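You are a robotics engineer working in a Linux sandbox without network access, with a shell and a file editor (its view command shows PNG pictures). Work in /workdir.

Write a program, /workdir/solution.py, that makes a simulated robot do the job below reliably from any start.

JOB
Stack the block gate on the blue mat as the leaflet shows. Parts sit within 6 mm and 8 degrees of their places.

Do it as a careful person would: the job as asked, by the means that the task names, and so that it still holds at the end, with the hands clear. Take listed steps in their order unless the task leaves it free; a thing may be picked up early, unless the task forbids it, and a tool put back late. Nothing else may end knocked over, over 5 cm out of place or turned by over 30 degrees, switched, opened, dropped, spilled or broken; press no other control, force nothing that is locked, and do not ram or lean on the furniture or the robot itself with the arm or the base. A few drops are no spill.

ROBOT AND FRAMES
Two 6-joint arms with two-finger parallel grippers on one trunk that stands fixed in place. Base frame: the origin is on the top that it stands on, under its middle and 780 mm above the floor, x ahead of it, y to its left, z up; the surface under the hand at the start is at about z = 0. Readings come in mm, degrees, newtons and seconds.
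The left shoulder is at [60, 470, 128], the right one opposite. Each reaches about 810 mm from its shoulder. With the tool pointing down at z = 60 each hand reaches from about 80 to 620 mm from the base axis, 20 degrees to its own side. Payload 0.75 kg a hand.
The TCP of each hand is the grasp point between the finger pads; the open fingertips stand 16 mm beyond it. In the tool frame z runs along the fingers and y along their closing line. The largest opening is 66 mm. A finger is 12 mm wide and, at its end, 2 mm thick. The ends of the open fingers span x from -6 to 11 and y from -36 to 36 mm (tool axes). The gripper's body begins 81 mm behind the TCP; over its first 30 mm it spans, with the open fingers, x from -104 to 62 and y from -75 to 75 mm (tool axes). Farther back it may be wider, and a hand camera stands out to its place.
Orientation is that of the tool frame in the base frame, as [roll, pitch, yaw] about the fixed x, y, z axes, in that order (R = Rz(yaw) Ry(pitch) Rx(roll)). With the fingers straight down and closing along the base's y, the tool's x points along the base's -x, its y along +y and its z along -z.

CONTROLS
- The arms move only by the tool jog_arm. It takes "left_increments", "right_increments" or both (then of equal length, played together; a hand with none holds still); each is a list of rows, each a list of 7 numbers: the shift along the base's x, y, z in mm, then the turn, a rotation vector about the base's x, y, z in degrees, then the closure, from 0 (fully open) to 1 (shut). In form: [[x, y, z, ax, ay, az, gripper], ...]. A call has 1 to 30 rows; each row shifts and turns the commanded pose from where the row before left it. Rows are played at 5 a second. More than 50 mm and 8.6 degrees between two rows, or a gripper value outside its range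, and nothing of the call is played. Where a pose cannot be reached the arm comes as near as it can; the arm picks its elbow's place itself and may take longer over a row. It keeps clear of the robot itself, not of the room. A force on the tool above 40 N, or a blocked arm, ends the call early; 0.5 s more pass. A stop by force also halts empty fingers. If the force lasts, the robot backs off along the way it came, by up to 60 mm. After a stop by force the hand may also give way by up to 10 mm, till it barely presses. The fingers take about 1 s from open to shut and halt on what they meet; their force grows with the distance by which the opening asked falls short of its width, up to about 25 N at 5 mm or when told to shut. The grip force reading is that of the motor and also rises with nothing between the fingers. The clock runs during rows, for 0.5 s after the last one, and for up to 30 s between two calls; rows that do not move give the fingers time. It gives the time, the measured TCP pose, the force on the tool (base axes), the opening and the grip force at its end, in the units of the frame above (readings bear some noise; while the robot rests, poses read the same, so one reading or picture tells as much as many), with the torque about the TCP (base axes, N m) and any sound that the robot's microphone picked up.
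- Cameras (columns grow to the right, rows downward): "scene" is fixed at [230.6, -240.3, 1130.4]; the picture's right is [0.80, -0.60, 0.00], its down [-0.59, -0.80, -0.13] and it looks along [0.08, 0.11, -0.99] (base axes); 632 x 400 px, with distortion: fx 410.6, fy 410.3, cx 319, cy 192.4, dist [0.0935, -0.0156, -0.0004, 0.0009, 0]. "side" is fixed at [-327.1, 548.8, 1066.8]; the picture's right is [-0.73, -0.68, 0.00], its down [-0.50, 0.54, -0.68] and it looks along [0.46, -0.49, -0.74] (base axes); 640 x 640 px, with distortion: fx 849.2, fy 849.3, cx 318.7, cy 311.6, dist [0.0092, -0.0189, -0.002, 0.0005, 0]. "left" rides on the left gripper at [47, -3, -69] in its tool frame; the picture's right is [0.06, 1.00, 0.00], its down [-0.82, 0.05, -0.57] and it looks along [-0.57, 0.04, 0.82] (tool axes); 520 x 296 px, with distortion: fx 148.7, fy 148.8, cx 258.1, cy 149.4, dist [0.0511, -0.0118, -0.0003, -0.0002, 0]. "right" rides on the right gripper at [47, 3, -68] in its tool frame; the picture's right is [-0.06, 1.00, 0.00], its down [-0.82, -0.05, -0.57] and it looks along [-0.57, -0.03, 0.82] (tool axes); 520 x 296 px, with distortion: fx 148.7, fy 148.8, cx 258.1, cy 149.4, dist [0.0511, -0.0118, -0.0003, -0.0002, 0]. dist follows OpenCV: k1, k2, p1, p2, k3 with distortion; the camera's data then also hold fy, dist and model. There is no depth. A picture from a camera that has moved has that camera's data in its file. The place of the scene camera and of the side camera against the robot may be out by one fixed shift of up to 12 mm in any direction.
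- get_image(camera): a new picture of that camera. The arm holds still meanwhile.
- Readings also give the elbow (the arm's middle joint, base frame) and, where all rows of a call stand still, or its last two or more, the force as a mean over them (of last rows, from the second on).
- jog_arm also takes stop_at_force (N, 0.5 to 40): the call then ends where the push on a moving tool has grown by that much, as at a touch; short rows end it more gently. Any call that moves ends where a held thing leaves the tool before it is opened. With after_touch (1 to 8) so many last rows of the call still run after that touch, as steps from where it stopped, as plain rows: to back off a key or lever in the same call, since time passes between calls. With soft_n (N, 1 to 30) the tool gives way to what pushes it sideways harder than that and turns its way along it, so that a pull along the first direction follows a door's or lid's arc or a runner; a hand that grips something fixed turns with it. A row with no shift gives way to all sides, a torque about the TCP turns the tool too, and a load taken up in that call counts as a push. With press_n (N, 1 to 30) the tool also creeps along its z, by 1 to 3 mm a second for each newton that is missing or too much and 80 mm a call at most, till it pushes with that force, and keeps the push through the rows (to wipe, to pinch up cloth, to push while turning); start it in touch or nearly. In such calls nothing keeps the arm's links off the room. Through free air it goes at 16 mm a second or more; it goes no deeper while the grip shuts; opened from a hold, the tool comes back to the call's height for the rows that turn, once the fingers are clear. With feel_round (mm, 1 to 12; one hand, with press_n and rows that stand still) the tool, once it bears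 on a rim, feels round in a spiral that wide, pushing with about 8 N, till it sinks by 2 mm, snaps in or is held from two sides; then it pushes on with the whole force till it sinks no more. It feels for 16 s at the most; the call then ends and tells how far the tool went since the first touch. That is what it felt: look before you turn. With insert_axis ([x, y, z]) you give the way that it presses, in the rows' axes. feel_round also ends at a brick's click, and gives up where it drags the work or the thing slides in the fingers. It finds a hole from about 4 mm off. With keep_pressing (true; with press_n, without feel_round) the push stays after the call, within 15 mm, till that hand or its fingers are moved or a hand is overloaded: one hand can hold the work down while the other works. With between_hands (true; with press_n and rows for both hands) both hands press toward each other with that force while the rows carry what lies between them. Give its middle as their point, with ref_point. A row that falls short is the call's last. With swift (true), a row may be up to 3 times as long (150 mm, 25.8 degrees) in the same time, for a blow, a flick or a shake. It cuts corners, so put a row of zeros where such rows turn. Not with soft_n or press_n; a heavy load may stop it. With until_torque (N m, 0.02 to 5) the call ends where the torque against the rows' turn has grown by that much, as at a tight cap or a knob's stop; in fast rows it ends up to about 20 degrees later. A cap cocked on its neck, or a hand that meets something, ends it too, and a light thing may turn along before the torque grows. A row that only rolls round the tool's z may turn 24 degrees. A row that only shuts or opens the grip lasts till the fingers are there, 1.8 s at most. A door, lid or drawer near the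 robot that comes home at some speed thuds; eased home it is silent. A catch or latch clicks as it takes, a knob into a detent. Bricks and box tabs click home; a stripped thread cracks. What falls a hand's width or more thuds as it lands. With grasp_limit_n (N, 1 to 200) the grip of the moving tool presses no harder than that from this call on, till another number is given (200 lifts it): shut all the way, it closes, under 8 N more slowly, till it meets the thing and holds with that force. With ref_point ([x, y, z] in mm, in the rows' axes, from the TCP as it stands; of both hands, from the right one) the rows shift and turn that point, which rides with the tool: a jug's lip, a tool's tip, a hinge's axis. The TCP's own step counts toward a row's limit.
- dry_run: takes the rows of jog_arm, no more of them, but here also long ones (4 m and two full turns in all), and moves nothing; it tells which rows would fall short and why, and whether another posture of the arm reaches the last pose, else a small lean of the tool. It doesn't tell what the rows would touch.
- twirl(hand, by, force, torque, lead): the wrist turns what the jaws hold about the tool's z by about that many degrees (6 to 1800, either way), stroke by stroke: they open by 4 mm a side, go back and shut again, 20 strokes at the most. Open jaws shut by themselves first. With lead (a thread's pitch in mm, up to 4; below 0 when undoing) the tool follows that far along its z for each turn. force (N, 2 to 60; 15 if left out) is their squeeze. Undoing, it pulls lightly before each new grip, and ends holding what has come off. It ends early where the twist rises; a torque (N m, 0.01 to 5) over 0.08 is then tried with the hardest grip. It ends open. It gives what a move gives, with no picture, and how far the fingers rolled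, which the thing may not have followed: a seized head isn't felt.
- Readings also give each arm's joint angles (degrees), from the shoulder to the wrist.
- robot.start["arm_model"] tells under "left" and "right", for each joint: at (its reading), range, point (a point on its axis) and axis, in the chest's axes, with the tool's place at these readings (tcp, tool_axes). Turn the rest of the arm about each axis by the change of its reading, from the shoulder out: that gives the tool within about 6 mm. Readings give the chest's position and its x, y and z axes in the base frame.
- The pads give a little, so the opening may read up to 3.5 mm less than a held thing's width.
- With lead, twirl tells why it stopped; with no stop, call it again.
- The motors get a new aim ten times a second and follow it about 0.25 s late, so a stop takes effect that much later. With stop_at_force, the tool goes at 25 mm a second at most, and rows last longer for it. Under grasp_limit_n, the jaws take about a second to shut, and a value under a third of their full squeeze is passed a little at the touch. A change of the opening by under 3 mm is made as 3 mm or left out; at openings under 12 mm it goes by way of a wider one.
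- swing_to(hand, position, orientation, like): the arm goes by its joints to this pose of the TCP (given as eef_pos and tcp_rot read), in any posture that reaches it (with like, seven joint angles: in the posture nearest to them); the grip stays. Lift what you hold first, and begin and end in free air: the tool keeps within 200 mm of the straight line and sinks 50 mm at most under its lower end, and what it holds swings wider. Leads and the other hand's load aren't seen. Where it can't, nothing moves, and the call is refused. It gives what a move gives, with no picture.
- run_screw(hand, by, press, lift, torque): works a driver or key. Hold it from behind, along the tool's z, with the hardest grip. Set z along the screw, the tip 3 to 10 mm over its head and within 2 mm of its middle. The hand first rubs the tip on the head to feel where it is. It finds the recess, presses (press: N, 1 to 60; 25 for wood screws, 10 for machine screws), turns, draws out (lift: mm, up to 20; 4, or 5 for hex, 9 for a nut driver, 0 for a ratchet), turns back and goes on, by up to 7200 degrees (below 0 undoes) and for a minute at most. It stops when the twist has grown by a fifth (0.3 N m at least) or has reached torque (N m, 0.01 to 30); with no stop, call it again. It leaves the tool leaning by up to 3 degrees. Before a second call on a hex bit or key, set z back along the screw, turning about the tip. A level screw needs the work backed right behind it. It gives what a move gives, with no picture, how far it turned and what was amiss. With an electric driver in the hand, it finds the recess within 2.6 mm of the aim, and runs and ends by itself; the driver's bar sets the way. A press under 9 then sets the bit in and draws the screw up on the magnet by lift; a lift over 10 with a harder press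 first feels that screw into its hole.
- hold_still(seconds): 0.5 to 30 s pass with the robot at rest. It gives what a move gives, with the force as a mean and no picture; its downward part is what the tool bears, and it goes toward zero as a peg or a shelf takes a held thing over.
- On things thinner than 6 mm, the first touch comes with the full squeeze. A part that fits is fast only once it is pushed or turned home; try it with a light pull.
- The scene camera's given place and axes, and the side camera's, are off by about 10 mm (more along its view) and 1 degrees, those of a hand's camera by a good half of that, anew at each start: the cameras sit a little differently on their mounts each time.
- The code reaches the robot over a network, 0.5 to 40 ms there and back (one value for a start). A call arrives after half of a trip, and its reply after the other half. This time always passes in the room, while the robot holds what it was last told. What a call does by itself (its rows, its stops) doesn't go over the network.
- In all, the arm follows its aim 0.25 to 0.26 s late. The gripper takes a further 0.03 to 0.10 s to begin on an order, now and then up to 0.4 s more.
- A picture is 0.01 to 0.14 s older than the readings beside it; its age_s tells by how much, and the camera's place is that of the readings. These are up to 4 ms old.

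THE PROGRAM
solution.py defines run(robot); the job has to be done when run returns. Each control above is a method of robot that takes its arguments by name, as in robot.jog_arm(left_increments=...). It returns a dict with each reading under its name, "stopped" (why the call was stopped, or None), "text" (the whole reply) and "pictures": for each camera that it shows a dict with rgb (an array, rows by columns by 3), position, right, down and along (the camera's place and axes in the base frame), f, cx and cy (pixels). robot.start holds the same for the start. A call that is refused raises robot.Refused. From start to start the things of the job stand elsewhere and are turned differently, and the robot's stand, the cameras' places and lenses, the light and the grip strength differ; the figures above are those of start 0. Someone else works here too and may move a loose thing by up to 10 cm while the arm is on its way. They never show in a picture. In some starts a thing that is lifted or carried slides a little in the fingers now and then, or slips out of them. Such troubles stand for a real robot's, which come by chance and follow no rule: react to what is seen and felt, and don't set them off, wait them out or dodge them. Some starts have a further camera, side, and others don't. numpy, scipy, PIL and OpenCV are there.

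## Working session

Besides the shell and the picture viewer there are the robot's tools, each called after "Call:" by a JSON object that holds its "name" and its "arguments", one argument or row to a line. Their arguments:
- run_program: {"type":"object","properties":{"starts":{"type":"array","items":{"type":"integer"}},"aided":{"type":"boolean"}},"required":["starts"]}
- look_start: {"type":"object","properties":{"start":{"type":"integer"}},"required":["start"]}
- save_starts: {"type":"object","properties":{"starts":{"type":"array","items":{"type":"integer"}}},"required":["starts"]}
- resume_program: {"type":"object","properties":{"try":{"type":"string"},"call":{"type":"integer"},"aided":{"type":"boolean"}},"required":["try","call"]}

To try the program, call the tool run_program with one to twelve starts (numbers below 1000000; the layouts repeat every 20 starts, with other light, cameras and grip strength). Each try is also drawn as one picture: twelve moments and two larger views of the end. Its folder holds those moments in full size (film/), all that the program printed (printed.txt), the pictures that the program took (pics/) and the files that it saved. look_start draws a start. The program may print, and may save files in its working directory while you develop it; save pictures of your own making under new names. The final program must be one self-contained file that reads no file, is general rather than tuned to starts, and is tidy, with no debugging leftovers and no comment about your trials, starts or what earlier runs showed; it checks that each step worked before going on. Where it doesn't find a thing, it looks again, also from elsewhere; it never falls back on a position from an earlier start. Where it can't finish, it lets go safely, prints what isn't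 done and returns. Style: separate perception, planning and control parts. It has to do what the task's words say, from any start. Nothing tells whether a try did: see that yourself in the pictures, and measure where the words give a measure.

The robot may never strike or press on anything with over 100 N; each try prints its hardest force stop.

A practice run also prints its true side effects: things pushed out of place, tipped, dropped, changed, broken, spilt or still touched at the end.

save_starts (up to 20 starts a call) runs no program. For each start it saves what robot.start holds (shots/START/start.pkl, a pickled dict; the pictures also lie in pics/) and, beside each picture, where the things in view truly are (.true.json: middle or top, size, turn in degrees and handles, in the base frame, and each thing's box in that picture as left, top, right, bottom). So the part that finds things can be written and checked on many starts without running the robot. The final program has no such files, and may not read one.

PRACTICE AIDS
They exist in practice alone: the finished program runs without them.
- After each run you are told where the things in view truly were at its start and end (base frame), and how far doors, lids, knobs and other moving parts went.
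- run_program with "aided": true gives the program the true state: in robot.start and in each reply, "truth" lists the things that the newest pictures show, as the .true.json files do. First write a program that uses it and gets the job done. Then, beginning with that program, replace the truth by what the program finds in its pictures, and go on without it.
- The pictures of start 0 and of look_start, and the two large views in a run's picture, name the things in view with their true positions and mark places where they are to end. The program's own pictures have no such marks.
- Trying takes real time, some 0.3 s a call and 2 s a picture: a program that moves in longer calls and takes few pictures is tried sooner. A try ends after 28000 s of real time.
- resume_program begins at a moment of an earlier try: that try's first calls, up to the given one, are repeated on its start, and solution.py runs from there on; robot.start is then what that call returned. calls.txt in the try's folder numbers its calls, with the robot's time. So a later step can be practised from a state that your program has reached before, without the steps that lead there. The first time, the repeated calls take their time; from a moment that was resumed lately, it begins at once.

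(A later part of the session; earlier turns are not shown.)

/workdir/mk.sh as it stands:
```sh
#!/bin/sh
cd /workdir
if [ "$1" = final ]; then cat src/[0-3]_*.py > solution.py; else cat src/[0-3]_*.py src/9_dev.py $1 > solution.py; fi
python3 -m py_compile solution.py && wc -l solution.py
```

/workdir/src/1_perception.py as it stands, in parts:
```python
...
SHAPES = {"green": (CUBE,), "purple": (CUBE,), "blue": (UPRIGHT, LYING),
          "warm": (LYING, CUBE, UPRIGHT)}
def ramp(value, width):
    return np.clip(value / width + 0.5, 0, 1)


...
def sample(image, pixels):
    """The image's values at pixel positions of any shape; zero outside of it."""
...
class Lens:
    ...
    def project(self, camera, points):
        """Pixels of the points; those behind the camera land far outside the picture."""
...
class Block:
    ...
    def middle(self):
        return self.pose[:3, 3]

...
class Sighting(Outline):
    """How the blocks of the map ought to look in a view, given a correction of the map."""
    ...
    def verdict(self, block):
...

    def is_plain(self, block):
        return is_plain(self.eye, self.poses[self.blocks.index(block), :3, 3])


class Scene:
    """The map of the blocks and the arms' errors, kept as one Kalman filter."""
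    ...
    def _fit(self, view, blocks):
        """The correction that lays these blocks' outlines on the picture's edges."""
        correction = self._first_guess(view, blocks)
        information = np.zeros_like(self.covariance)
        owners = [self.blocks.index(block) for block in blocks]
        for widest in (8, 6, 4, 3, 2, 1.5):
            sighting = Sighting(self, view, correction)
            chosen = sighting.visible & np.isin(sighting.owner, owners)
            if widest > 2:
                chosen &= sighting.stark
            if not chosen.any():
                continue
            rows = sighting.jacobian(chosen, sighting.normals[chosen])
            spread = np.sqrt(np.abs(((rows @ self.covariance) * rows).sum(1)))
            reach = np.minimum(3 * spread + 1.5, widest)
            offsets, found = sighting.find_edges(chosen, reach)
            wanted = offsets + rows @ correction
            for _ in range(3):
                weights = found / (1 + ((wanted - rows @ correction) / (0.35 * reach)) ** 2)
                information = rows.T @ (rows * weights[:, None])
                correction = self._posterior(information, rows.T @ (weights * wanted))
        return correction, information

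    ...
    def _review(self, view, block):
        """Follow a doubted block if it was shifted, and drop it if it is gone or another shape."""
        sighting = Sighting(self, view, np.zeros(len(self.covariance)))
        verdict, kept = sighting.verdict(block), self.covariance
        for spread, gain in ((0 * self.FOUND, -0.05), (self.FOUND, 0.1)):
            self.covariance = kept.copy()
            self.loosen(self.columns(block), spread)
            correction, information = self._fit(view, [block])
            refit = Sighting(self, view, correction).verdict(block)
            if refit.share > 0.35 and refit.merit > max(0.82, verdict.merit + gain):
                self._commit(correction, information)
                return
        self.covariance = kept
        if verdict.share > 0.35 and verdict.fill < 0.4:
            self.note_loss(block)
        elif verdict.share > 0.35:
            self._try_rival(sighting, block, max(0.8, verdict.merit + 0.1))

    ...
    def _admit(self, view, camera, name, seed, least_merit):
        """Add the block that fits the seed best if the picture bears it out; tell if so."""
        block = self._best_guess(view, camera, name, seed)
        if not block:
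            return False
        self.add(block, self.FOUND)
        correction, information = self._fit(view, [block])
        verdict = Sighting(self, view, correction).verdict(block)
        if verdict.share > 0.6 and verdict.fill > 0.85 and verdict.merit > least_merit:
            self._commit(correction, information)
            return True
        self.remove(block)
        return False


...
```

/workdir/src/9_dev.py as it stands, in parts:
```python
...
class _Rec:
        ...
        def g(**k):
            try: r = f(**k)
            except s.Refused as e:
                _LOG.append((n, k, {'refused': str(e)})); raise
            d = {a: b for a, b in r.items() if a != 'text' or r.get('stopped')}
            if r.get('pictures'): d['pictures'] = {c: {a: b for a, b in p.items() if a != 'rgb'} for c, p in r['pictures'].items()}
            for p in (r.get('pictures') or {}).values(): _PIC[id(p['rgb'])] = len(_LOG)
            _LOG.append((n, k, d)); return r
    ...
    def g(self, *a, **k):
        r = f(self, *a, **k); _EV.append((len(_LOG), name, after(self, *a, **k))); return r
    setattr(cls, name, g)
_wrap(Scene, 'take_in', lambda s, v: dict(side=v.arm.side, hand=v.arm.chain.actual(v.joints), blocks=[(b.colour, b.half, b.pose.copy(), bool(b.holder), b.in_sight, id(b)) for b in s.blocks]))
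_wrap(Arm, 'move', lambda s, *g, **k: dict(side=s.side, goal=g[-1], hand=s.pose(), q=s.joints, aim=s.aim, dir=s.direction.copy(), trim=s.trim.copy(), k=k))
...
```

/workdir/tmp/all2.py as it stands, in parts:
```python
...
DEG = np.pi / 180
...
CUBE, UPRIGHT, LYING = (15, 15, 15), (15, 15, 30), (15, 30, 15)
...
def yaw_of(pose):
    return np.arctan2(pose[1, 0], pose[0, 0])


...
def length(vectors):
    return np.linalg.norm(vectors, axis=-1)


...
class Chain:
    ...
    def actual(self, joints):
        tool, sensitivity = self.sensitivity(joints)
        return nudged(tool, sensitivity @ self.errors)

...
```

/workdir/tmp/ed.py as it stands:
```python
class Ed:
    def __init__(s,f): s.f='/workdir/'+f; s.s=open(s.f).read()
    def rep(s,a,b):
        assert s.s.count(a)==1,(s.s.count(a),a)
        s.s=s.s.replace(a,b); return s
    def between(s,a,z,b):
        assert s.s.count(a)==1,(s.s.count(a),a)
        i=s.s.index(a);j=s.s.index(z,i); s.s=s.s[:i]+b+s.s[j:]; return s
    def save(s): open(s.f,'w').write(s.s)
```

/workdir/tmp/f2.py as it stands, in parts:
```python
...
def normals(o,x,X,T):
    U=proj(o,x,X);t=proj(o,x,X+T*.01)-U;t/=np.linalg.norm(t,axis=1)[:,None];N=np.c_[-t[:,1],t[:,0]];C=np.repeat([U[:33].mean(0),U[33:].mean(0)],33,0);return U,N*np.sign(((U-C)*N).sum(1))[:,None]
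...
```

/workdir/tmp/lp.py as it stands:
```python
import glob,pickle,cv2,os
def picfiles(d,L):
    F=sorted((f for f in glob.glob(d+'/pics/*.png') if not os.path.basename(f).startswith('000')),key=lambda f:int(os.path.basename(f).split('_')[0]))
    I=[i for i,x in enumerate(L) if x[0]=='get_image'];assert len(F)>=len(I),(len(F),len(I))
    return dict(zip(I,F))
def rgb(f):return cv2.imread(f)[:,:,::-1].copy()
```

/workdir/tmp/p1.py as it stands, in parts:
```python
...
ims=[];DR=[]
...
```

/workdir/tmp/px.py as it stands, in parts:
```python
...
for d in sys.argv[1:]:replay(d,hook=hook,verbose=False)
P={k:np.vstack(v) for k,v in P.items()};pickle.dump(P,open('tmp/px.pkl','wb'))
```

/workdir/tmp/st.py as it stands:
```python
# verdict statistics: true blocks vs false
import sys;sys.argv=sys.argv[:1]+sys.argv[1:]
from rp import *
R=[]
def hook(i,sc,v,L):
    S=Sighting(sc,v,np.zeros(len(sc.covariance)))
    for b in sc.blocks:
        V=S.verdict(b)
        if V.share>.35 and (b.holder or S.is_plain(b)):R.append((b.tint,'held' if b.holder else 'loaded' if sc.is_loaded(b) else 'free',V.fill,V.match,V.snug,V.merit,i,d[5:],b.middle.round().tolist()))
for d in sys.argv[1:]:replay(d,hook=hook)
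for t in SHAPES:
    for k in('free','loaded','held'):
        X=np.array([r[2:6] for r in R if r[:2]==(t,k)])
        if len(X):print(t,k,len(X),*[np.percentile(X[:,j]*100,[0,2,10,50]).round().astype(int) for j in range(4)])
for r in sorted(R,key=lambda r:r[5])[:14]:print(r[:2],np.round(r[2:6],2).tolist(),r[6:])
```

View /workdir/tmp/a.png

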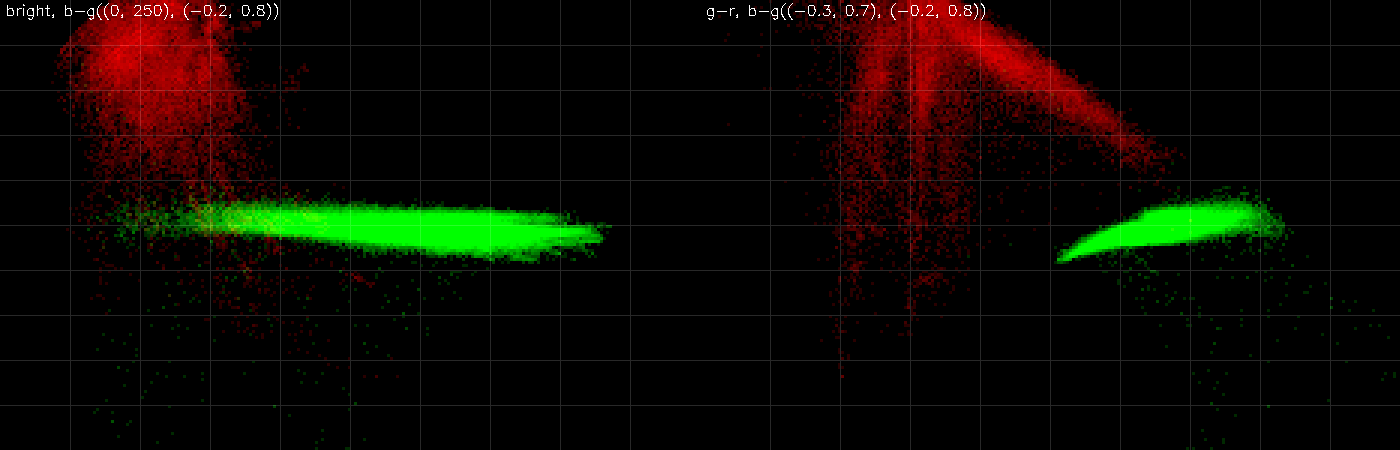

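```bash
cd /workdir; export OMP_NUM_THREADS=1 OPENBLAS_NUM_THREADS=1; python3 - <<'E'
import sys;sys.path.insert(0,'tmp')
from ed import Ed
e=Ed('src/1_perception.py')
e.between('''    navy = (ramp(''','''    glare = ''','''    mat = (ramp(green - red - 0.1, 0.05) * ramp(blue - green - 0.08, 0.05)
           * ramp(bright - 55, 10) * ramp(0.5 - blue + green, 0.05))
    # Navy faces mirror the mat, yet stay bluer than it.
    mat_blue = np.median((blue - green)[mat > 0.5]) if (mat > 0.5).sum() > 2000 else 0.36
    navy = (ramp(blue - green - np.clip(1.5 * (green - red), 0, mat_blue - 0.02) - 0.14, 0.1)
            * ramp(0.24 - red + green, 0.1) * ramp(bright - 18, 10))
''').between('''        "mat": (ramp''','''    }

''','''        "mat": mat,
''').save()
E
python3 tmp/st.py runs/007_* | grep -v '^  '; python3 tmp/p1.py 6 1 3 11 12 15 2>&1 | tail -5
```

```text
runs/007_start0 
runs/007_start1 16:-o[427,219,15] 31:-o[428,-157,15]
runs/007_start12 25:-b[573,-126,15]
runs/007_start6 
green free 412 [ 87  97 100 100] [57 82 90 99] [ 57  88  95 100] [71 92 95 99]
green held 72 [100 100 100 100] [69 75 79 88] [71 73 75 80] [82 83 85 89]
purple free 279 [ 79  94  99 100] [ 71  80  90 100] [70 75 87 98] [79 86 93 99]
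purple loaded 1 [100 100 100 100] [100 100 100 100] [100 100 100 100] [100 100 100 100]
purple held 64 [ 68 100 100 100] [59 76 83 89] [72 75 78 85] [68 86 87 91]
blue free 137 [ 89  97 100 100] [61 78 85 99] [ 64  75  87 100] [75 84 91 99]
blue loaded 3 [ 97  97  98 100] [87 88 89 98] [68 69 72 90] [84 84 86 96]
blue held 48 [ 85  93  98 100] [80 80 90 97] [75 75 80 88] [82 87 90 95]
warm free 226 [ 49  81 100 100] [ 2 28 73 99] [ 0 21 68 94] [17 44 81 97]
warm loaded 5 [100 100 100 100] [100 100 100 100] [100 100 100 100] [100 100 100 100]
warm held 32 [100 100 100 100] [70 78 85 88] [68 78 84 88] [80 85 90 92]
('warm', 'free') [0.49, 0.02, 0.0, 0.17] (12, '007_start1', [427.0, 219.0, 15.0])
('warm', 'free') [0.55, 0.03, 0.05, 0.21] (307, '007_start0', [433.0, 236.0, 15.0])
('warm', 'free') [0.61, 0.2, 0.1, 0.3] (202, '007_start0', [298.0, -269.0, 15.0])
('warm', 'free') [0.61, 0.2, 0.13, 0.31] (206, '007_start0', [298.0, -269.0, 15.0])
('warm', 'free') [0.66, 0.25, 0.2, 0.37] (200, '007_start0', [298.0, -269.0, 15.0])
('warm', 'free') [0.96, 0.32, 0.22, 0.5] (122, '007_start0', [433.0, 236.0, 15.0])
('warm', 'free') [0.95, 0.38, 0.42, 0.58] (181, '007_start0', [298.0, -269.0, 15.0])
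('warm', 'free') [0.99, 0.41, 0.37, 0.59] (120, '007_start0', [433.0, 236.0, 15.0])
('warm', 'free') [0.96, 0.53, 0.31, 0.6] (85, '007_start0', [433.0, 235.0, 15.0])
('warm', 'free') [1.0, 0.45, 0.5, 0.65] (65, '007_start6', [278.0, -273.0, 15.0])
('warm', 'free') [1.0, 0.64, 0.38, 0.68] (164, '007_start6', [278.0, -273.0, 15.0])
('purple', 'held') [0.68, 0.59, 0.78, 0.68] (364, '007_start6', [5.0, -0.0, 10.0])
('green', 'free') [1.0, 0.57, 0.57, 0.71] (56, '007_start0', [472.0, -357.0, 15.0])
('warm', 'free') [1.0, 0.54, 0.61, 0.72] (136, '007_start6', [278.0, -273.0, 15.0])
               ~~~~^^^^^^
  File "/workdir/tmp/p1.py", line 16, in draw
    sh,sco=S.verdict(b)
    ^^^^^^
TypeError: cannot unpack non-iterable Verdict object
```

```bash
cd /workdir; export OMP_NUM_THREADS=1 OPENBLAS_NUM_THREADS=1; sed -i 's/verdict.fill < 0.4:/verdict.merit < 0.45:/' src/1_perception.py; python3 - <<'E'
import sys;sys.path.insert(0,'tmp')
from ed import Ed
Ed('tmp/p1.py').rep("sh,sco=S.verdict(b)","V=S.verdict(b);sh,sco=V.share,V.merit").save()
Ed('src/9_dev.py').rep("b.in_sight, id(b))","b.in_sight, b.hue)").save()
E
python3 tmp/p1.py 6 1 3 11 12 15; python3 tmp/rp.py runs/007_* | grep -v '^  '; ./mk.sh
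```

```text
6  l+3 r+5 l+3 r+2 l r+1 l r+1 l r+1 l+1 r l r l r+1 l r+1 l r l r l r l r l r
  odd purple (15, 15, 15) [ 393.56 -248.85   15.  ] purple block [ 57.56 -30.85   0.  ]
  scale% -0.0 -0.2  n 18 mean [-3.84  0.86 -0.3 ] sd [1.73 0.6  0.46] missing []
1  l+4 r+6 l r+2 l+1 r l+1 r+1 l r+1-1 l+1 r l r l r+2 l r l r l r l r l r l r
  odd green (15, 15, 15) [ 393.12 -347.36   15.  ] purple block [ -2.88 -32.36   0.  ]
  scale% -0.1 -0.2  n 17 mean [-5.34 -5.07 -0.09] sd [1.11 0.41 0.39] missing [('orange block', [600.0, -448.0, 15.0])]
3  l+5 r+5 l+1 r+2 l r+1 l r+2-1 l r+1 l r+1 l r+1 l r l r l r l r l r l r l r
  scale% 0.0 -0.1  n 18 mean [-2.54 -1.65  0.1 ] sd [1.07 0.88 0.51] missing []
11  l+5 r+5 l r+2 l+1 r+1 l r+2 l r-1 l r+1 l r l r+1 l r+1 l r l r l r l r l r
  odd other (15, 15, 15) [ 251.31 -372.35   15.  ] long red block [-12.69  15.65   0.  ]
  scale% -0.2 -0.5  n 17 mean [-3.96  1.5   0.08] sd [0.82 1.01 0.36] missing [('long red block', [264.0, -388.0, 15.0])]
12  l+6 r+5 l+1 r+2 l r+1 l r+1 l r l+1 r+1 l r l r+1 l r+1 l r l r l r l r l r
  odd other (15, 15, 30) [422.35 233.88  30.  ] round peg [ 7.35 -1.12  0.  ]
  odd other (15, 15, 15) [ 291.07 -262.99   15.  ] long red block [-59.93  55.01  -0.  ]
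  scale% -0.6 0.5  n 18 mean [-5.42  0.19 -0.35] sd [2.2  3.17 0.42] missing []
15  l+6 r+3 l r-1 l r+4 l r+1 l r+3-2 l r+1 l r l+1 r+1 l r l r l r l r l r l r
  scale% 0.3 0.0  n 17 mean [ 0.18 -0.02  0.32] sd [1.67 0.54 0.35] missing [('orange block', [600.0, -448.0, 15.0])]
runs/007_start0 200:-o[298,-269,15] 307:-o[433,236,15]
runs/007_start1 12:-o[427,219,15] 31:-o[428,-157,15]
runs/007_start12 25:-b[573,-126,15]
runs/007_start6 
rms [3.26, 28.99, 0.52, 0.7] max [ 23.6 213.    1.2   4.3]
1592 solution.py
```

```bash
cd /workdir; export OMP_NUM_THREADS=1 OPENBLAS_NUM_THREADS=1; cat > tmp/x_adm.py <<'E'
import builtins
_ad=Scene._admit;CUT=[]
def _admit(s,view,camera,name,seed,least):
    r=_ad(s,view,camera,name,seed,least)
    if r:
        b=s.blocks[-1];S=Sighting(s,view,np.zeros(len(s.covariance)));V=S.verdict(b)
        t=min(TRUE(),key=lambda t:length(np.array(t['centre'])-b.middle));hs=sorted(np.array(t['size'])/2)
        ok=length(np.array(t['centre'])-b.middle)<24 and abs(t['centre'][2]-b.middle[2])<2 and hs==sorted(b.half) or 'peg' in t['name'] and b.half==UPRIGHT
        ADM.append((ok,V.share,V.fill,V.match,V.snug))
        if not ok or V.merit<.9:
            u=view.lens.project(S.camera,b.middle).astype(int).clip([40,40],[480,256]);a=cv2.resize(view.rgb[u[1]-40:u[1]+40,u[0]-40:u[0]+40].astype(np.uint8)[:,:,::-1],None,fx=2.5,fy=2.5,interpolation=cv2.INTER_CUBIC)
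            for p in S.pixels[S.owner==len(s.blocks)-1]:cv2.circle(a,tuple(((p+.5-u+40)*2.5).astype(int).tolist()),0,(0,255,255))
            cv2.putText(a,'%d %d/%d/%d'%(V.share*10,V.fill*100,V.match*100,V.snug*100),(3,15),0,.5,(255,255,255) if ok else (0,0,255),2);CUT.append(a)
    return r
Scene._admit=_admit;ADM=[];TRUE=lambda:T
import atexit
def _done():
    C=(CUT+[np.zeros((200,200,3),np.uint8)]*32)[:32];cv2.imwrite('tmp/c.png',np.vstack([np.hstack(C[i:i+8]) for i in range(0,min(len(CUT),32),8)]));print(len(CUT),len(ADM),sum(not a[0] for a in ADM))
atexit.register(_done)
E
X="$(cat tmp/x_adm.py)" python3 tmp/p1.py 6 1 3 11 12 15 | tail -1
```

```text
26 116 19
```

View /workdir/tmp/c.png

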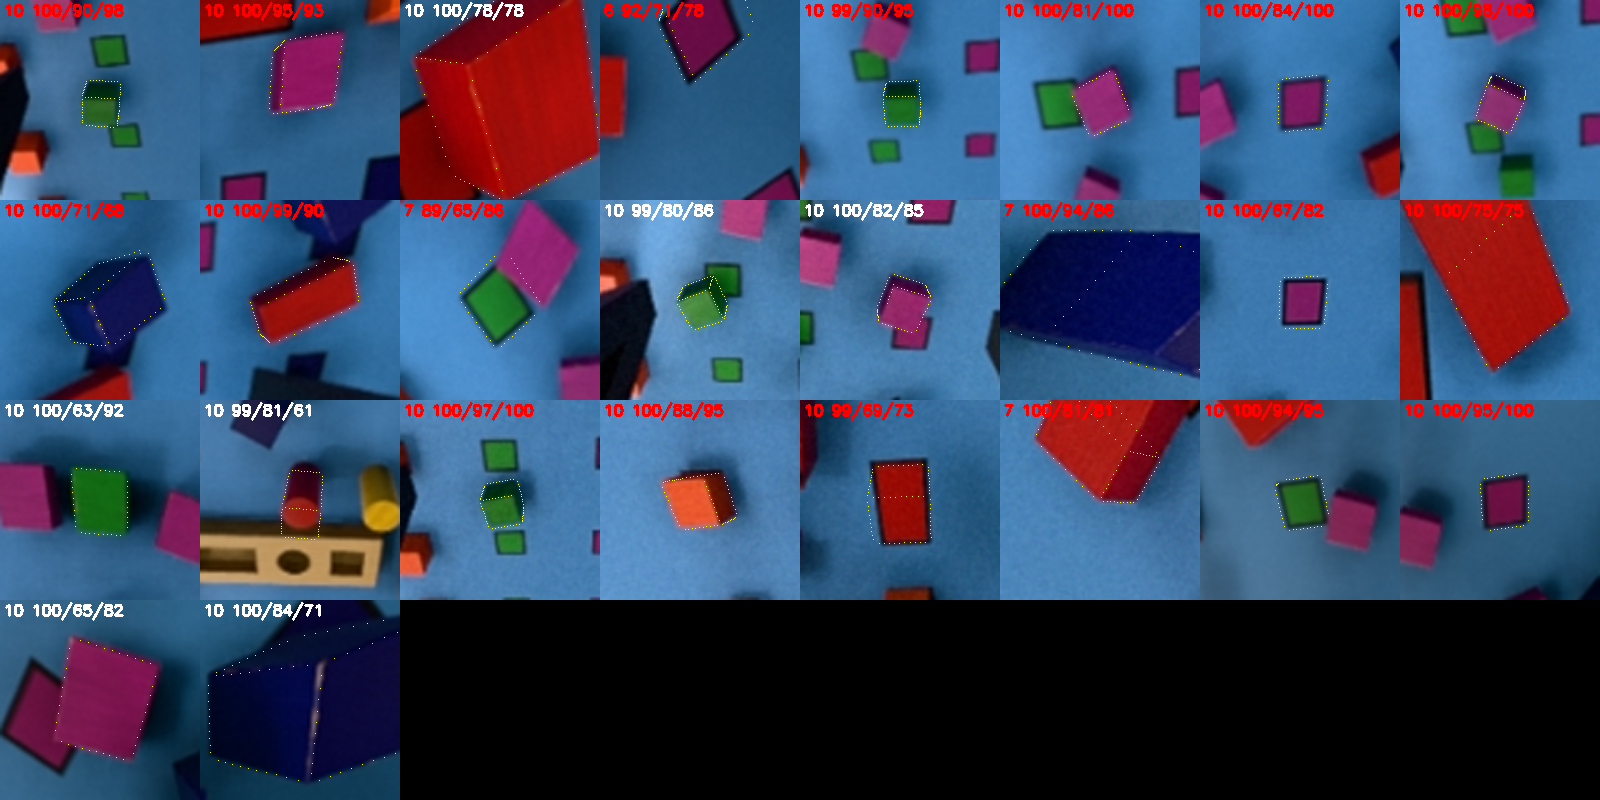

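```bash
cd /workdir; export OMP_NUM_THREADS=1 OPENBLAS_NUM_THREADS=1; python3 - <<'E'
import sys;sys.path.insert(0,'tmp')
from ed import Ed
e=Ed('src/1_perception.py')
e.rep('''    def is_plain(self, block):''','''    def border(self, block):
        """The share of its rim with a dark line along it, as the mat's flat marks have."""
        own = (self.owner == self.blocks.index(block)) & self.rim & self.visible
        line = self.pixels[own, None] + np.arange(-4.5, 3.1, 0.5)[:, None] * self.normals[own, None]
        bright = sample(self.view.rgb, line).max(-1)
        return (bright.min(1) < 0.8 * np.minimum(bright[:, 0], bright[:, -1])).mean()

    def is_plain(self, block):''')
e.save()
Ed('tmp/x_adm.py').rep("ADM.append((ok,V.share,V.fill,V.match,V.snug))","ADM.append((ok,V.share,V.fill,V.match,V.snug));print(name[0]+('' if ok else '!')+'%.1f'%S.border(b),end=' ')").save()
E
X="$(cat tmp/x_adm.py)" python3 tmp/p1.py 6 1 3 11 12 15 | cut -c1-150 | grep -v scale
```

```text
g0.5 p0.5 p0.6 g!0.2 p!0.3 p0.6 w0.8 w0.6 g0.5 g0.2 b0.0 b0.0 w0.6 b0.0 w0.8 w0.6 g0.1 p!0.8 w0.6   odd purple (15, 15, 15) [ 393.56 -248.85   15.  ] 
g0.6 g0.6 p0.3 b0.0 g!0.1 p!0.4 p!0.8 p!0.3 b!0.0 w!0.8 b0.0 w0.7 g0.3 p0.5 w0.7 w0.9 g0.0 g!0.9 w0.6   odd green (15, 15, 15) [ 393.12 -347.36   15. 
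g0.7 g0.7 p0.7 p0.5 b0.0 g0.1 p0.7 p!0.9 p0.3 w0.9 b0.0 w0.9 g0.1 b0.1 g0.2 w1.0 w!0.8 w0.9 w0.9   odd other (15, 15, 15) [ 251.31 -372.35   15.  ] lo
g0.7 g0.6 p0.4 p0.0 b0.0 w0.4 g!0.3 p0.5 p0.6 w0.6 w!0.6 g0.1 b0.0 w0.7 b0.0 w0.9 g0.0 w!1.0 w!0.7 w0.7   odd other (15, 15, 30) [422.35 233.88  30.  
  odd other (15, 15, 15) [ 291.07 -262.99   15.  ] long red block [-59.93  55.01  -0.  ]
26 116 19
```

```bash
cd /workdir; export OMP_NUM_THREADS=1 OPENBLAS_NUM_THREADS=1; python3 - <<'E'
import sys;sys.path.insert(0,'tmp')
from ed import Ed
e=Ed('src/1_perception.py')
e.rep('''        bright = sample(self.view.rgb, line).max(-1)
        return (bright.min(1) < 0.8 *''','''        bright = sample(self.view.light, line).sum(-1)
        return (bright.min(1) < 0.7 *''')
e.save()
E
X="$(cat tmp/x_adm.py)" python3 tmp/p1.py 6 1 3 11 12 15 | cut -c1-150 | grep -v '^  odd'
```

```text
g0.4 p0.2 p0.6 g!0.2 p!0.3 p0.6 w0.1 w0.6 g0.3 g0.1 b0.0 b0.1 w0.6 b0.0 w0.2 w0.1 g0.1 p!0.9 w0.6   odd purple (15, 15, 15) [ 393.56 -248.85   15.  ] 
  scale% -0.0 -0.2  n 18 mean [-3.84  0.86 -0.3 ] sd [1.73 0.6  0.46] missing []
g0.3 g0.6 p0.3 b0.1 g!0.0 p!0.3 p!0.9 p!0.3 b!0.0 w!0.5 b0.2 w0.6 g0.3 p0.1 w0.4 w0.2 g0.0 g!0.9 w0.2   odd green (15, 15, 15) [ 393.12 -347.36   15. 
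  scale% -0.1 -0.2  n 17 mean [-5.34 -5.07 -0.09] sd [1.11 0.41 0.39] missing [('orange block', [600.0, -448.0, 15.0])]
g0.2 g0.4 p0.2 p0.4 b0.0 g0.5 p0.6 p0.4 w0.1 w0.5 g0.5 b0.1 w0.5 b!0.0 b0.1 g0.1 w0.7 w0.4 w0.4   scale% 0.0 -0.1  n 18 mean [-2.54 -1.65  0.1 ] sd [1
g0.6 g0.6 p0.7 p0.6 b0.1 g0.1 p0.7 p!1.0 p0.4 w0.8 b0.1 w0.7 g0.1 b0.2 g0.1 w0.8 w!0.5 w0.4 w0.7   odd other (15, 15, 15) [ 251.31 -372.35   15.  ] lo
  scale% -0.2 -0.5  n 17 mean [-3.96  1.5   0.08] sd [0.82 1.01 0.36] missing [('long red block', [264.0, -388.0, 15.0])]
g0.4 g0.4 p0.3 p0.0 b0.0 w0.4 g!0.3 p0.4 p0.5 w0.0 w!0.5 g0.1 b0.1 w0.7 b0.1 w0.6 g0.0 w!0.9 w!0.3 w0.6   odd other (15, 15, 30) [422.35 233.88  30.  
  scale% -0.6 0.5  n 18 mean [-5.42  0.19 -0.35] sd [2.2  3.17 0.42] missing []
g0.4 g0.1 g0.5 p0.3 p0.5 b0.2 g!0.9 p0.1 p!1.0 g0.1 p0.0 b0.1 b0.0 w0.2 p0.1 w0.0 w0.4 w0.2 g0.1 w0.3   scale% 0.3 0.0  n 17 mean [ 0.18 -0.02  0.32] 
26 116 19
```

```bash
cd /workdir; export OMP_NUM_THREADS=1 OPENBLAS_NUM_THREADS=1; python3 - <<'E'
import sys;sys.path.insert(0,'tmp')
from ed import Ed
e=Ed('src/1_perception.py')
e.rep('''        verdict = Sighting(self, view, correction).verdict(block)
        if verdict.share > 0.6 and verdict.fill > 0.85 and verdict.merit > least_merit:''','''        sighting = Sighting(self, view, correction)
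        verdict = sighting.verdict(block)
        if (verdict.share > (0.6 if len(SHAPES[name]) == 1 else 0.82) and verdict.fill > 0.85
                and verdict.merit > least_merit and sighting.border(block) < 0.8):''')
e.save()
Ed('tmp/x_adm.py').rep(";print(name[0]+('' if ok else '!')+'%.1f'%S.border(b),end=' ')","").save()
E
python3 tmp/p1.py 6 1 3 11 12 15 | cut -c1-180; python3 tmp/rp.py runs/007_* | grep -v '^  '; ./mk.sh
```

```text
6  l+3 r+5 l+3 r+2 l r+1 l r+1 l r+1 l+1 r l r l r l r l r l r l r l r l r
  scale% -0.1 -0.2  n 17 mean [-3.65  0.81 -0.27] sd [1.72 0.55 0.46] missing [('orange block', [600.0, -448.0, 15.0])]
1  l+4 r+6 l r+1 l+1 r l+1 r l r+1 l+1 r+2 l r l r l r l r l r l r l r l r
  scale% -0.1 -0.2  n 17 mean [-4.05 -4.88 -0.12] sd [1.14 0.49 0.37] missing [('orange block', [600.0, -448.0, 15.0])]
3  l+5 r+5 l+1 r+2 l r l r+1 l r l+1 r+1 l r+1 l r l r+1 l r l r l r l r l r
  scale% 0.1 -0.1  n 18 mean [-2.97 -1.83  0.07] sd [1.04 0.85 0.51] missing []
11  l+5 r+4 l r+2 l+1 r+1 l r+1 l r l r+3 l r l r l r l r l r l r l r l r
  scale% 0.8999999999999999 -1.2  n 17 mean [-3.72  2.11  0.09] sd [2.21 3.47 0.39] missing [('orange block', [600.0, -448.0, 15.0])]
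12  l+6 r+5 l+1 r+2 l r+1 l r l r l+1 r+1 l r l r l r l r l r l r l r l r
  odd other (15, 15, 30) [422.35 233.9   30.  ] round peg [ 7.35 -1.1   0.  ]
  scale% -0.3 -0.3  n 16 mean [-5.16  0.98 -0.3 ] sd [2.21 0.67 0.39] missing [('long red block', [300.0, -409.0, 15.0]), ('orange block', [600.0, -448.0, 15.0])]
15  l+6 r+5 l r+2 l r l r+1 l r+1 l r+1 l r l+1 r l r l r l r l r l r l r
  scale% 0.2 -0.0  n 17 mean [-3.74 -0.85  0.13] sd [0.71 0.43 0.33] missing [('orange block', [600.0, -448.0, 15.0])]
runs/007_start0 
runs/007_start1 12:-o[427,219,15]
runs/007_start12 192:+b[560,-130,30]
runs/007_start6 47:+o[302,-153,15]
rms [3.26, 28.99, 0.53, 0.71] max [ 23.5 213.    1.3   4.3]
1601 solution.py
```

```bash
cd /workdir; export OMP_NUM_THREADS=1 OPENBLAS_NUM_THREADS=1; cat >> tmp/p1.py <<'E'
if os.environ.get('AT'):
    at=np.array(eval(os.environ['AT']));C=[]
    for x,im in zip(raw,ims[-len(raw):]):
        cam=x[1].chain.actual(x[2])@x[1].mount;u=Lens(x[0]).project(cam,at)
        if (u>20).all() and (u<(500,200)).all():
            u=(u*1.5).astype(int).clip([100,100],[680,344]);C.append(cv2.resize(im[u[1]-100:u[1]+100,u[0]-100:u[0]+100],(300,300)))
    C=(C+[C[0]*0]*5)[:5];old=[cv2.imread('tmp/c.png')] if os.environ.get('APP') else [];cv2.imwrite('tmp/c.png',np.vstack(old+[np.hstack(C)]))
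E
AT='(260,-386,15)' python3 tmp/p1.py 11 >/dev/null; APP=1 AT='(295,-408,15)' python3 tmp/p1.py 12 > /dev/null
```

```text
(no output)
```

View /workdir/tmp/c.png

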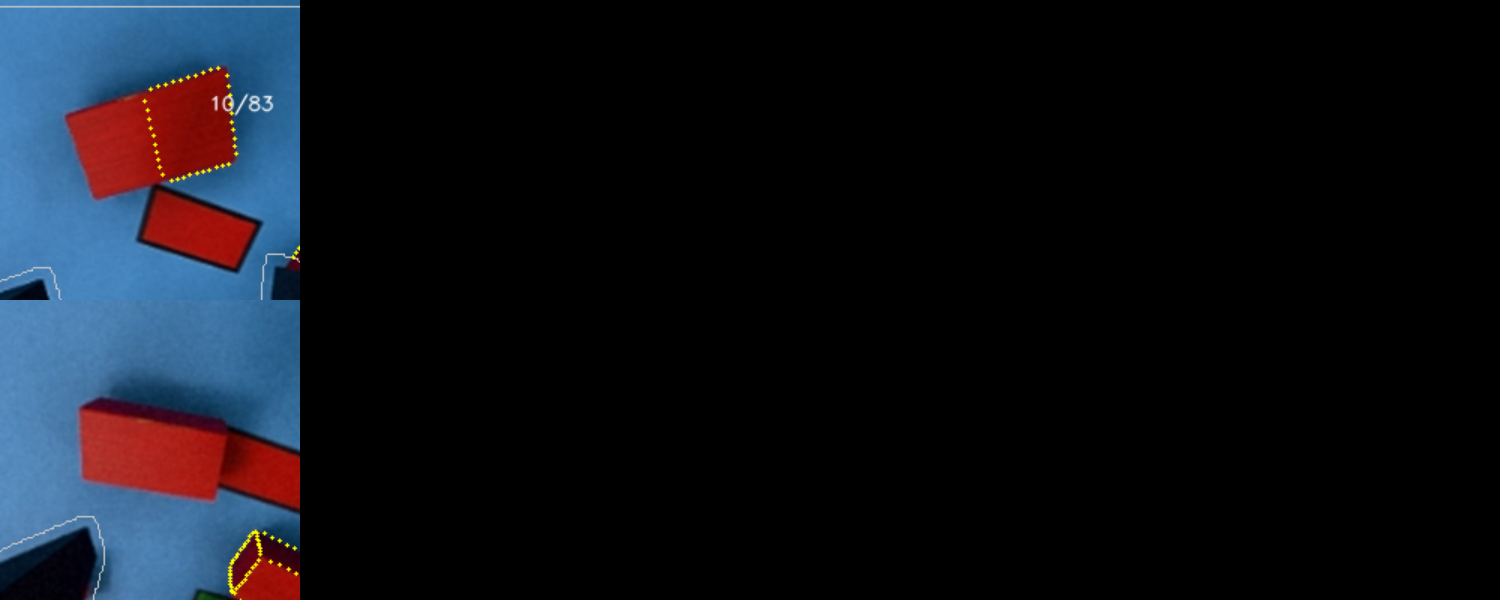

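```bash
cd /workdir; export OMP_NUM_THREADS=1 OPENBLAS_NUM_THREADS=1; cat > tmp/x_dbg.py <<'E'
_mb=match_box;AT=np.array(eval(os.environ['NEAR']))
def match_box(lens,camera,tint,half,middle):
    r=_mb(lens,camera,tint,half,middle)
    if length(middle[:2]-AT)<50:print('   mb',half,middle,'->',r[1][:3,3],'%.0f'%(yaw_of(r[1])/DEG),'%.2f'%r[0],'cam',camera[:3,3])
    return r
_v=Sighting.verdict
def verdict(s,b):
    r=_v(s,b)
    if length(b.middle[:2]-AT)<50 and r.share:print('   V',b.half,s.poses[s.blocks.index(b),:3,3],np.round([r.share,r.fill,r.match,r.snug,s.border(b)],2).tolist())
    return r
Sighting.verdict=verdict
E
NEAR='(260,-386)' X="$(cat tmp/x_dbg.py)" python3 tmp/p1.py 11 | head -30;NEAR='(295,-408)' X="$(cat tmp/x_dbg.py)" python3 tmp/p1.py 12 | head -30
```

```text
   mb (15, 30, 15) [ 254.9  -381.68   15.  ] -> [ 259.93 -384.54   15.  ] 34 0.60 cam [ 271.87 -377.28  177.57]
   mb (15, 15, 15) [ 254.9  -381.68   15.  ] -> [ 251.53 -373.19   15.  ] 29 0.82 cam [ 271.87 -377.28  177.57]
   mb (15, 15, 30) [ 256.47 -381.28   30.  ] -> [ 255.03 -378.07   30.  ] 29 0.64 cam [ 271.87 -377.28  177.57]
   V (15, 15, 15) [ 251.64 -372.87   15.  ] [1.0, 1.0, 0.75, 0.75, 0.52]
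   mb (15, 30, 15) [ 292.35 -368.09   15.  ] -> [ 293.57 -360.13   15.  ] -5 0.46 cam [ 271.83 -377.32  177.51]
   mb (15, 30, 15) [ 288.56 -369.8    45.  ] -> [ 291.7 -368.5   45. ] 0 0.40 cam [ 271.83 -377.32  177.51]
   mb (15, 15, 15) [ 292.35 -368.09   15.  ] -> [ 293.97 -362.9    15.  ] 5 0.56 cam [ 271.83 -377.32  177.51]
   mb (15, 15, 15) [ 288.56 -369.8    45.  ] -> [ 294.03 -354.79   45.  ] 10 0.49 cam [ 271.83 -377.32  177.51]
   mb (15, 15, 30) [ 290.46 -368.94   30.  ] -> [ 294.44 -362.62   30.  ] 10 0.56 cam [ 271.83 -377.32  177.51]
   mb (15, 15, 30) [ 286.67 -370.65   60.  ] -> [ 292.23 -363.36   60.  ] 1 0.63 cam [ 271.83 -377.32  177.51]
   V (15, 15, 30) [ 293.41 -361.25   30.  ] [1.0, 0.71, 0.39, 0.38, 0.33]
   mb (15, 30, 15) [ 292.17 -350.44   15.  ] -> [ 293.87 -358.64   15.  ] 0 0.51 cam [ 271.83 -377.32  177.51]
   mb (15, 15, 15) [ 292.17 -350.44   15.  ] -> [ 293.13 -363.5    15.  ] 0 0.57 cam [ 271.83 -377.32  177.51]
   mb (15, 15, 30) [ 290.29 -352.92   30.  ] -> [ 293.51 -362.07   30.  ] 5 0.57 cam [ 271.83 -377.32  177.51]
   mb (15, 15, 30) [ 286.54 -357.88   60.  ] -> [ 292.49 -362.27   60.  ] 5 0.64 cam [ 271.83 -377.32  177.51]
   V (15, 15, 30) [ 293.55 -361.29   30.  ] [1.0, 0.7, 0.41, 0.38, 0.35]
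   V (15, 15, 15) [ 251.68 -372.76   15.  ] [1.0, 1.0, 0.75, 0.75, 0.52]
   V (15, 15, 15) [ 251.68 -372.76   15.  ] [1.0, 1.0, 0.75, 0.75, 0.52]
   V (15, 15, 15) [ 251.85 -372.62   15.  ] [1.0, 1.0, 0.75, 0.75, 0.65]
   mb (15, 30, 15) [ 267.66 -400.36   15.  ] -> [ 255.95 -405.92   15.  ] 119 0.50 cam [ 247.27 -390.09  178.74]
   mb (15, 30, 15) [ 263.93 -398.48   45.  ] -> [ 251.4  -410.19   45.  ] 124 0.36 cam [ 247.27 -390.09  178.74]
   mb (15, 15, 15) [ 267.66 -400.36   15.  ] -> [ 268.31 -398.91   15.  ] 34 0.98 cam [ 247.27 -390.09  178.74]
   mb (15, 15, 15) [ 263.93 -398.48   45.  ] -> [ 263.23 -400.76   45.  ] 29 0.54 cam [ 247.27 -390.09  178.74]
   mb (15, 15, 30) [ 265.8  -399.42   30.  ] -> [ 263.1  -401.29   30.  ] 29 0.47 cam [ 247.27 -390.09  178.74]
   mb (15, 15, 30) [ 262.06 -397.54   60.  ] -> [ 261.72 -388.17   60.  ] 28 0.38 cam [ 247.27 -390.09  178.74]
   V (15, 15, 15) [ 268.07 -397.68   15.  ] [0.6, 1.0, 0.97, 1.0, 0.57]
   mb (15, 30, 15) [ 289.86 -363.19   15.  ] -> [ 293.94 -350.35   15.  ] 0 0.36 cam [ 247.27 -390.09  178.74]
   mb (15, 30, 15) [ 282.06 -368.12   45.  ] -> [ 278.37 -382.18   45.  ] 124 0.29 cam [ 247.27 -390.09  178.74]
   mb (15, 15, 15) [ 289.86 -363.19   15.  ] -> [ 284.45 -362.44   15.  ] -5 0.44 cam [ 247.27 -390.09  178.74]
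   mb (15, 15, 15) [ 282.06 -368.12   45.  ] -> [ 287.5  -366.45   45.  ] 1 0.42 cam [ 247.27 -390.09  178.74]
   mb (15, 30, 15) [ 282.16 -418.62   15.  ] -> [ 273.59 -404.51   15.  ] 6 0.44 cam [ 342.69 -293.02  299.68]
   mb (15, 15, 15) [ 282.16 -418.62   15.  ] -> [ 275.97 -418.21   15.  ] 11 0.45 cam [ 342.69 -293.02  299.68]
   mb (15, 15, 30) [ 285.35 -412.     30.  ] -> [ 275.8  -414.43   30.  ] 11 0.29 cam [ 342.69 -293.02  299.68]
   mb (15, 30, 15) [ 280.61 -395.35   15.  ] -> [ 272.55 -406.8    15.  ] 6 0.44 cam [ 342.61 -291.94  299.79]
   mb (15, 15, 15) [ 280.61 -395.35   15.  ] -> [ 274.97 -419.88   15.  ] 11 0.45 cam [ 342.61 -291.94  299.79]
   mb (15, 15, 30) [ 283.88 -389.91   30.  ] -> [ 275.09 -413.17   30.  ] 11 0.28 cam [ 342.61 -291.94  299.79]
   mb (15, 30, 15) [ 291.86 -397.12   15.  ] -> [ 277.36 -393.61   15.  ] 95 0.36 cam [ 274.9  -379.64  174.2 ]
   mb (15, 15, 15) [ 291.86 -397.12   15.  ] -> [ 289.68 -391.62   15.  ] 5 0.73 cam [ 274.9  -379.64  174.2 ]
   mb (15, 15, 30) [ 290.26 -395.47   30.  ] -> [ 289.91 -380.98   30.  ] 89 0.51 cam [ 274.9  -379.64  174.2 ]
   V (15, 15, 15) [ 290.53 -391.9    15.  ] [0.8, 1.0, 0.62, 0.69, 0.0]
   mb (15, 30, 15) [ 289.65 -375.89   15.  ] -> [ 289.65 -375.89   15.  ] 0 0.61 cam [ 274.9  -379.64  174.2 ]
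   mb (15, 15, 15) [ 289.65 -375.89   15.  ] -> [ 289.59 -389.66   15.  ] 11 0.57 cam [ 274.9  -379.64  174.2 ]
   mb (15, 15, 30) [ 288.26 -376.24   30.  ] -> [ 281.78 -387.06   30.  ] 10 0.31 cam [ 274.9  -379.64  174.2 ]
   V (15, 30, 15) [ 289.59 -359.35   15.  ] [1.0, 1.0, 0.51, 0.48, 0.45]
   V (15, 30, 15) [ 287.35 -358.86   15.  ] [1.0, 0.97, 0.41, 0.42, 0.48]
   mb (15, 30, 15) [ 296.1  -417.05   15.  ] -> [ 294.   -407.09   15.  ] 11 0.77 cam [ 245.05 -393.76  173.25]
   mb (15, 15, 15) [ 296.1  -417.05   15.  ] -> [ 296.53 -420.82   15.  ] 11 0.67 cam [ 245.05 -393.76  173.25]
   mb (15, 15, 30) [ 291.26 -414.85   30.  ] -> [ 282.04 -411.12   30.  ] 11 0.32 cam [ 245.05 -393.76  173.25]
   V (15, 30, 15) [ 293.02 -406.18   15.  ] [1.0, 1.0, 0.68, 0.65, 0.32]
   mb (15, 30, 15) [ 291.59 -388.06   15.  ] -> [ 293.58 -405.5    15.  ] 11 0.76 cam [ 245.05 -393.76  173.25]
   mb (15, 15, 15) [ 291.59 -388.06   15.  ] -> [ 291.2  -389.51   15.  ] 6 0.48 cam [ 245.05 -393.76  173.25]
   mb (15, 15, 30) [ 287.18 -388.6    30.  ] -> [ 291.15 -393.68   30.  ] 6 0.25 cam [ 245.05 -393.76  173.25]
   V (15, 30, 15) [ 292.99 -406.13   15.  ] [1.0, 1.0, 0.68, 0.65, 0.32]
   mb (15, 30, 15) [ 286.45 -359.52   15.  ] -> [ 289.39 -361.51   15.  ] 0 0.43 cam [ 245.05 -393.76  173.25]
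   mb (15, 15, 15) [ 286.45 -359.52   15.  ] -> [ 290.32 -385.64   15.  ] 5 0.41 cam [ 245.05 -393.76  173.25]
   mb (15, 15, 30) [ 282.52 -362.77   30.  ] -> [ 291.1  -359.12   30.  ] 11 0.28 cam [ 245.05 -393.76  173.25]
   mb (15, 30, 15) [ 297.59 -418.64   15.  ] -> [ 292.9 -407.8   15. ] 6 0.55 cam [ 396.86 -299.68  259.72]
   mb (15, 15, 15) [ 297.59 -418.64   15.  ] -> [ 294.98 -422.87   15.  ] 11 0.62 cam [ 396.86 -299.68  259.72]
   mb (15, 15, 30) [ 303.68 -411.35   30.  ] -> [ 293.08 -406.69   30.  ] 16 0.29 cam [ 396.86 -299.68  259.72]
   V (15, 15, 15) [ 294.91 -421.82   15.  ] [0.72, 1.0, 0.81, 0.81, 0.35]
```

```bash
cd /workdir; export OMP_NUM_THREADS=1 OPENBLAS_NUM_THREADS=1; cat > tmp/px2.py <<'E'
from rp import *
P=pickle.load(open('tmp/px.pkl','rb'))
def plot(f,g,r1,r2,lab,ks):
    im=np.zeros((450,700,3),np.float32)
    for k,ch in zip(ks,(2,1,0)):
        x=P[k];H=np.histogram2d(g(x),f(x),(450//3,700//3),(r2,r1))[0];im[:,:699,ch]=np.log1p(H[::-1].repeat(3,0).repeat(3,1))*70
    im=im.clip(0,255).astype(np.uint8);cv2.putText(im,lab+str((r1,r2,ks)),(5,15),0,.5,(255,255,255))
    for t in range(1,10):im[45*t]|=40;im[:,70*t]|=40
    return im
n=lambda x:x/(x.max(1)[:,None]+10)
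K=('warm','purple')
cv2.imwrite('tmp/a.png',np.hstack([plot(lambda x:x.max(1),lambda x:n(x)[:,0]-n(x)[:,2],(0,250),(-1,1),'bright, r-b',K),plot(lambda x:n(x)[:,0]-n(x)[:,1],lambda x:n(x)[:,0]-n(x)[:,2],(0,1),(-1,1),'r-g, r-b',K)]))
import lp
L=pickle.load(open('runs/004_start12/log.pkl','rb'))
E
python3 tmp/px2.py
```

```text
(no output)
```

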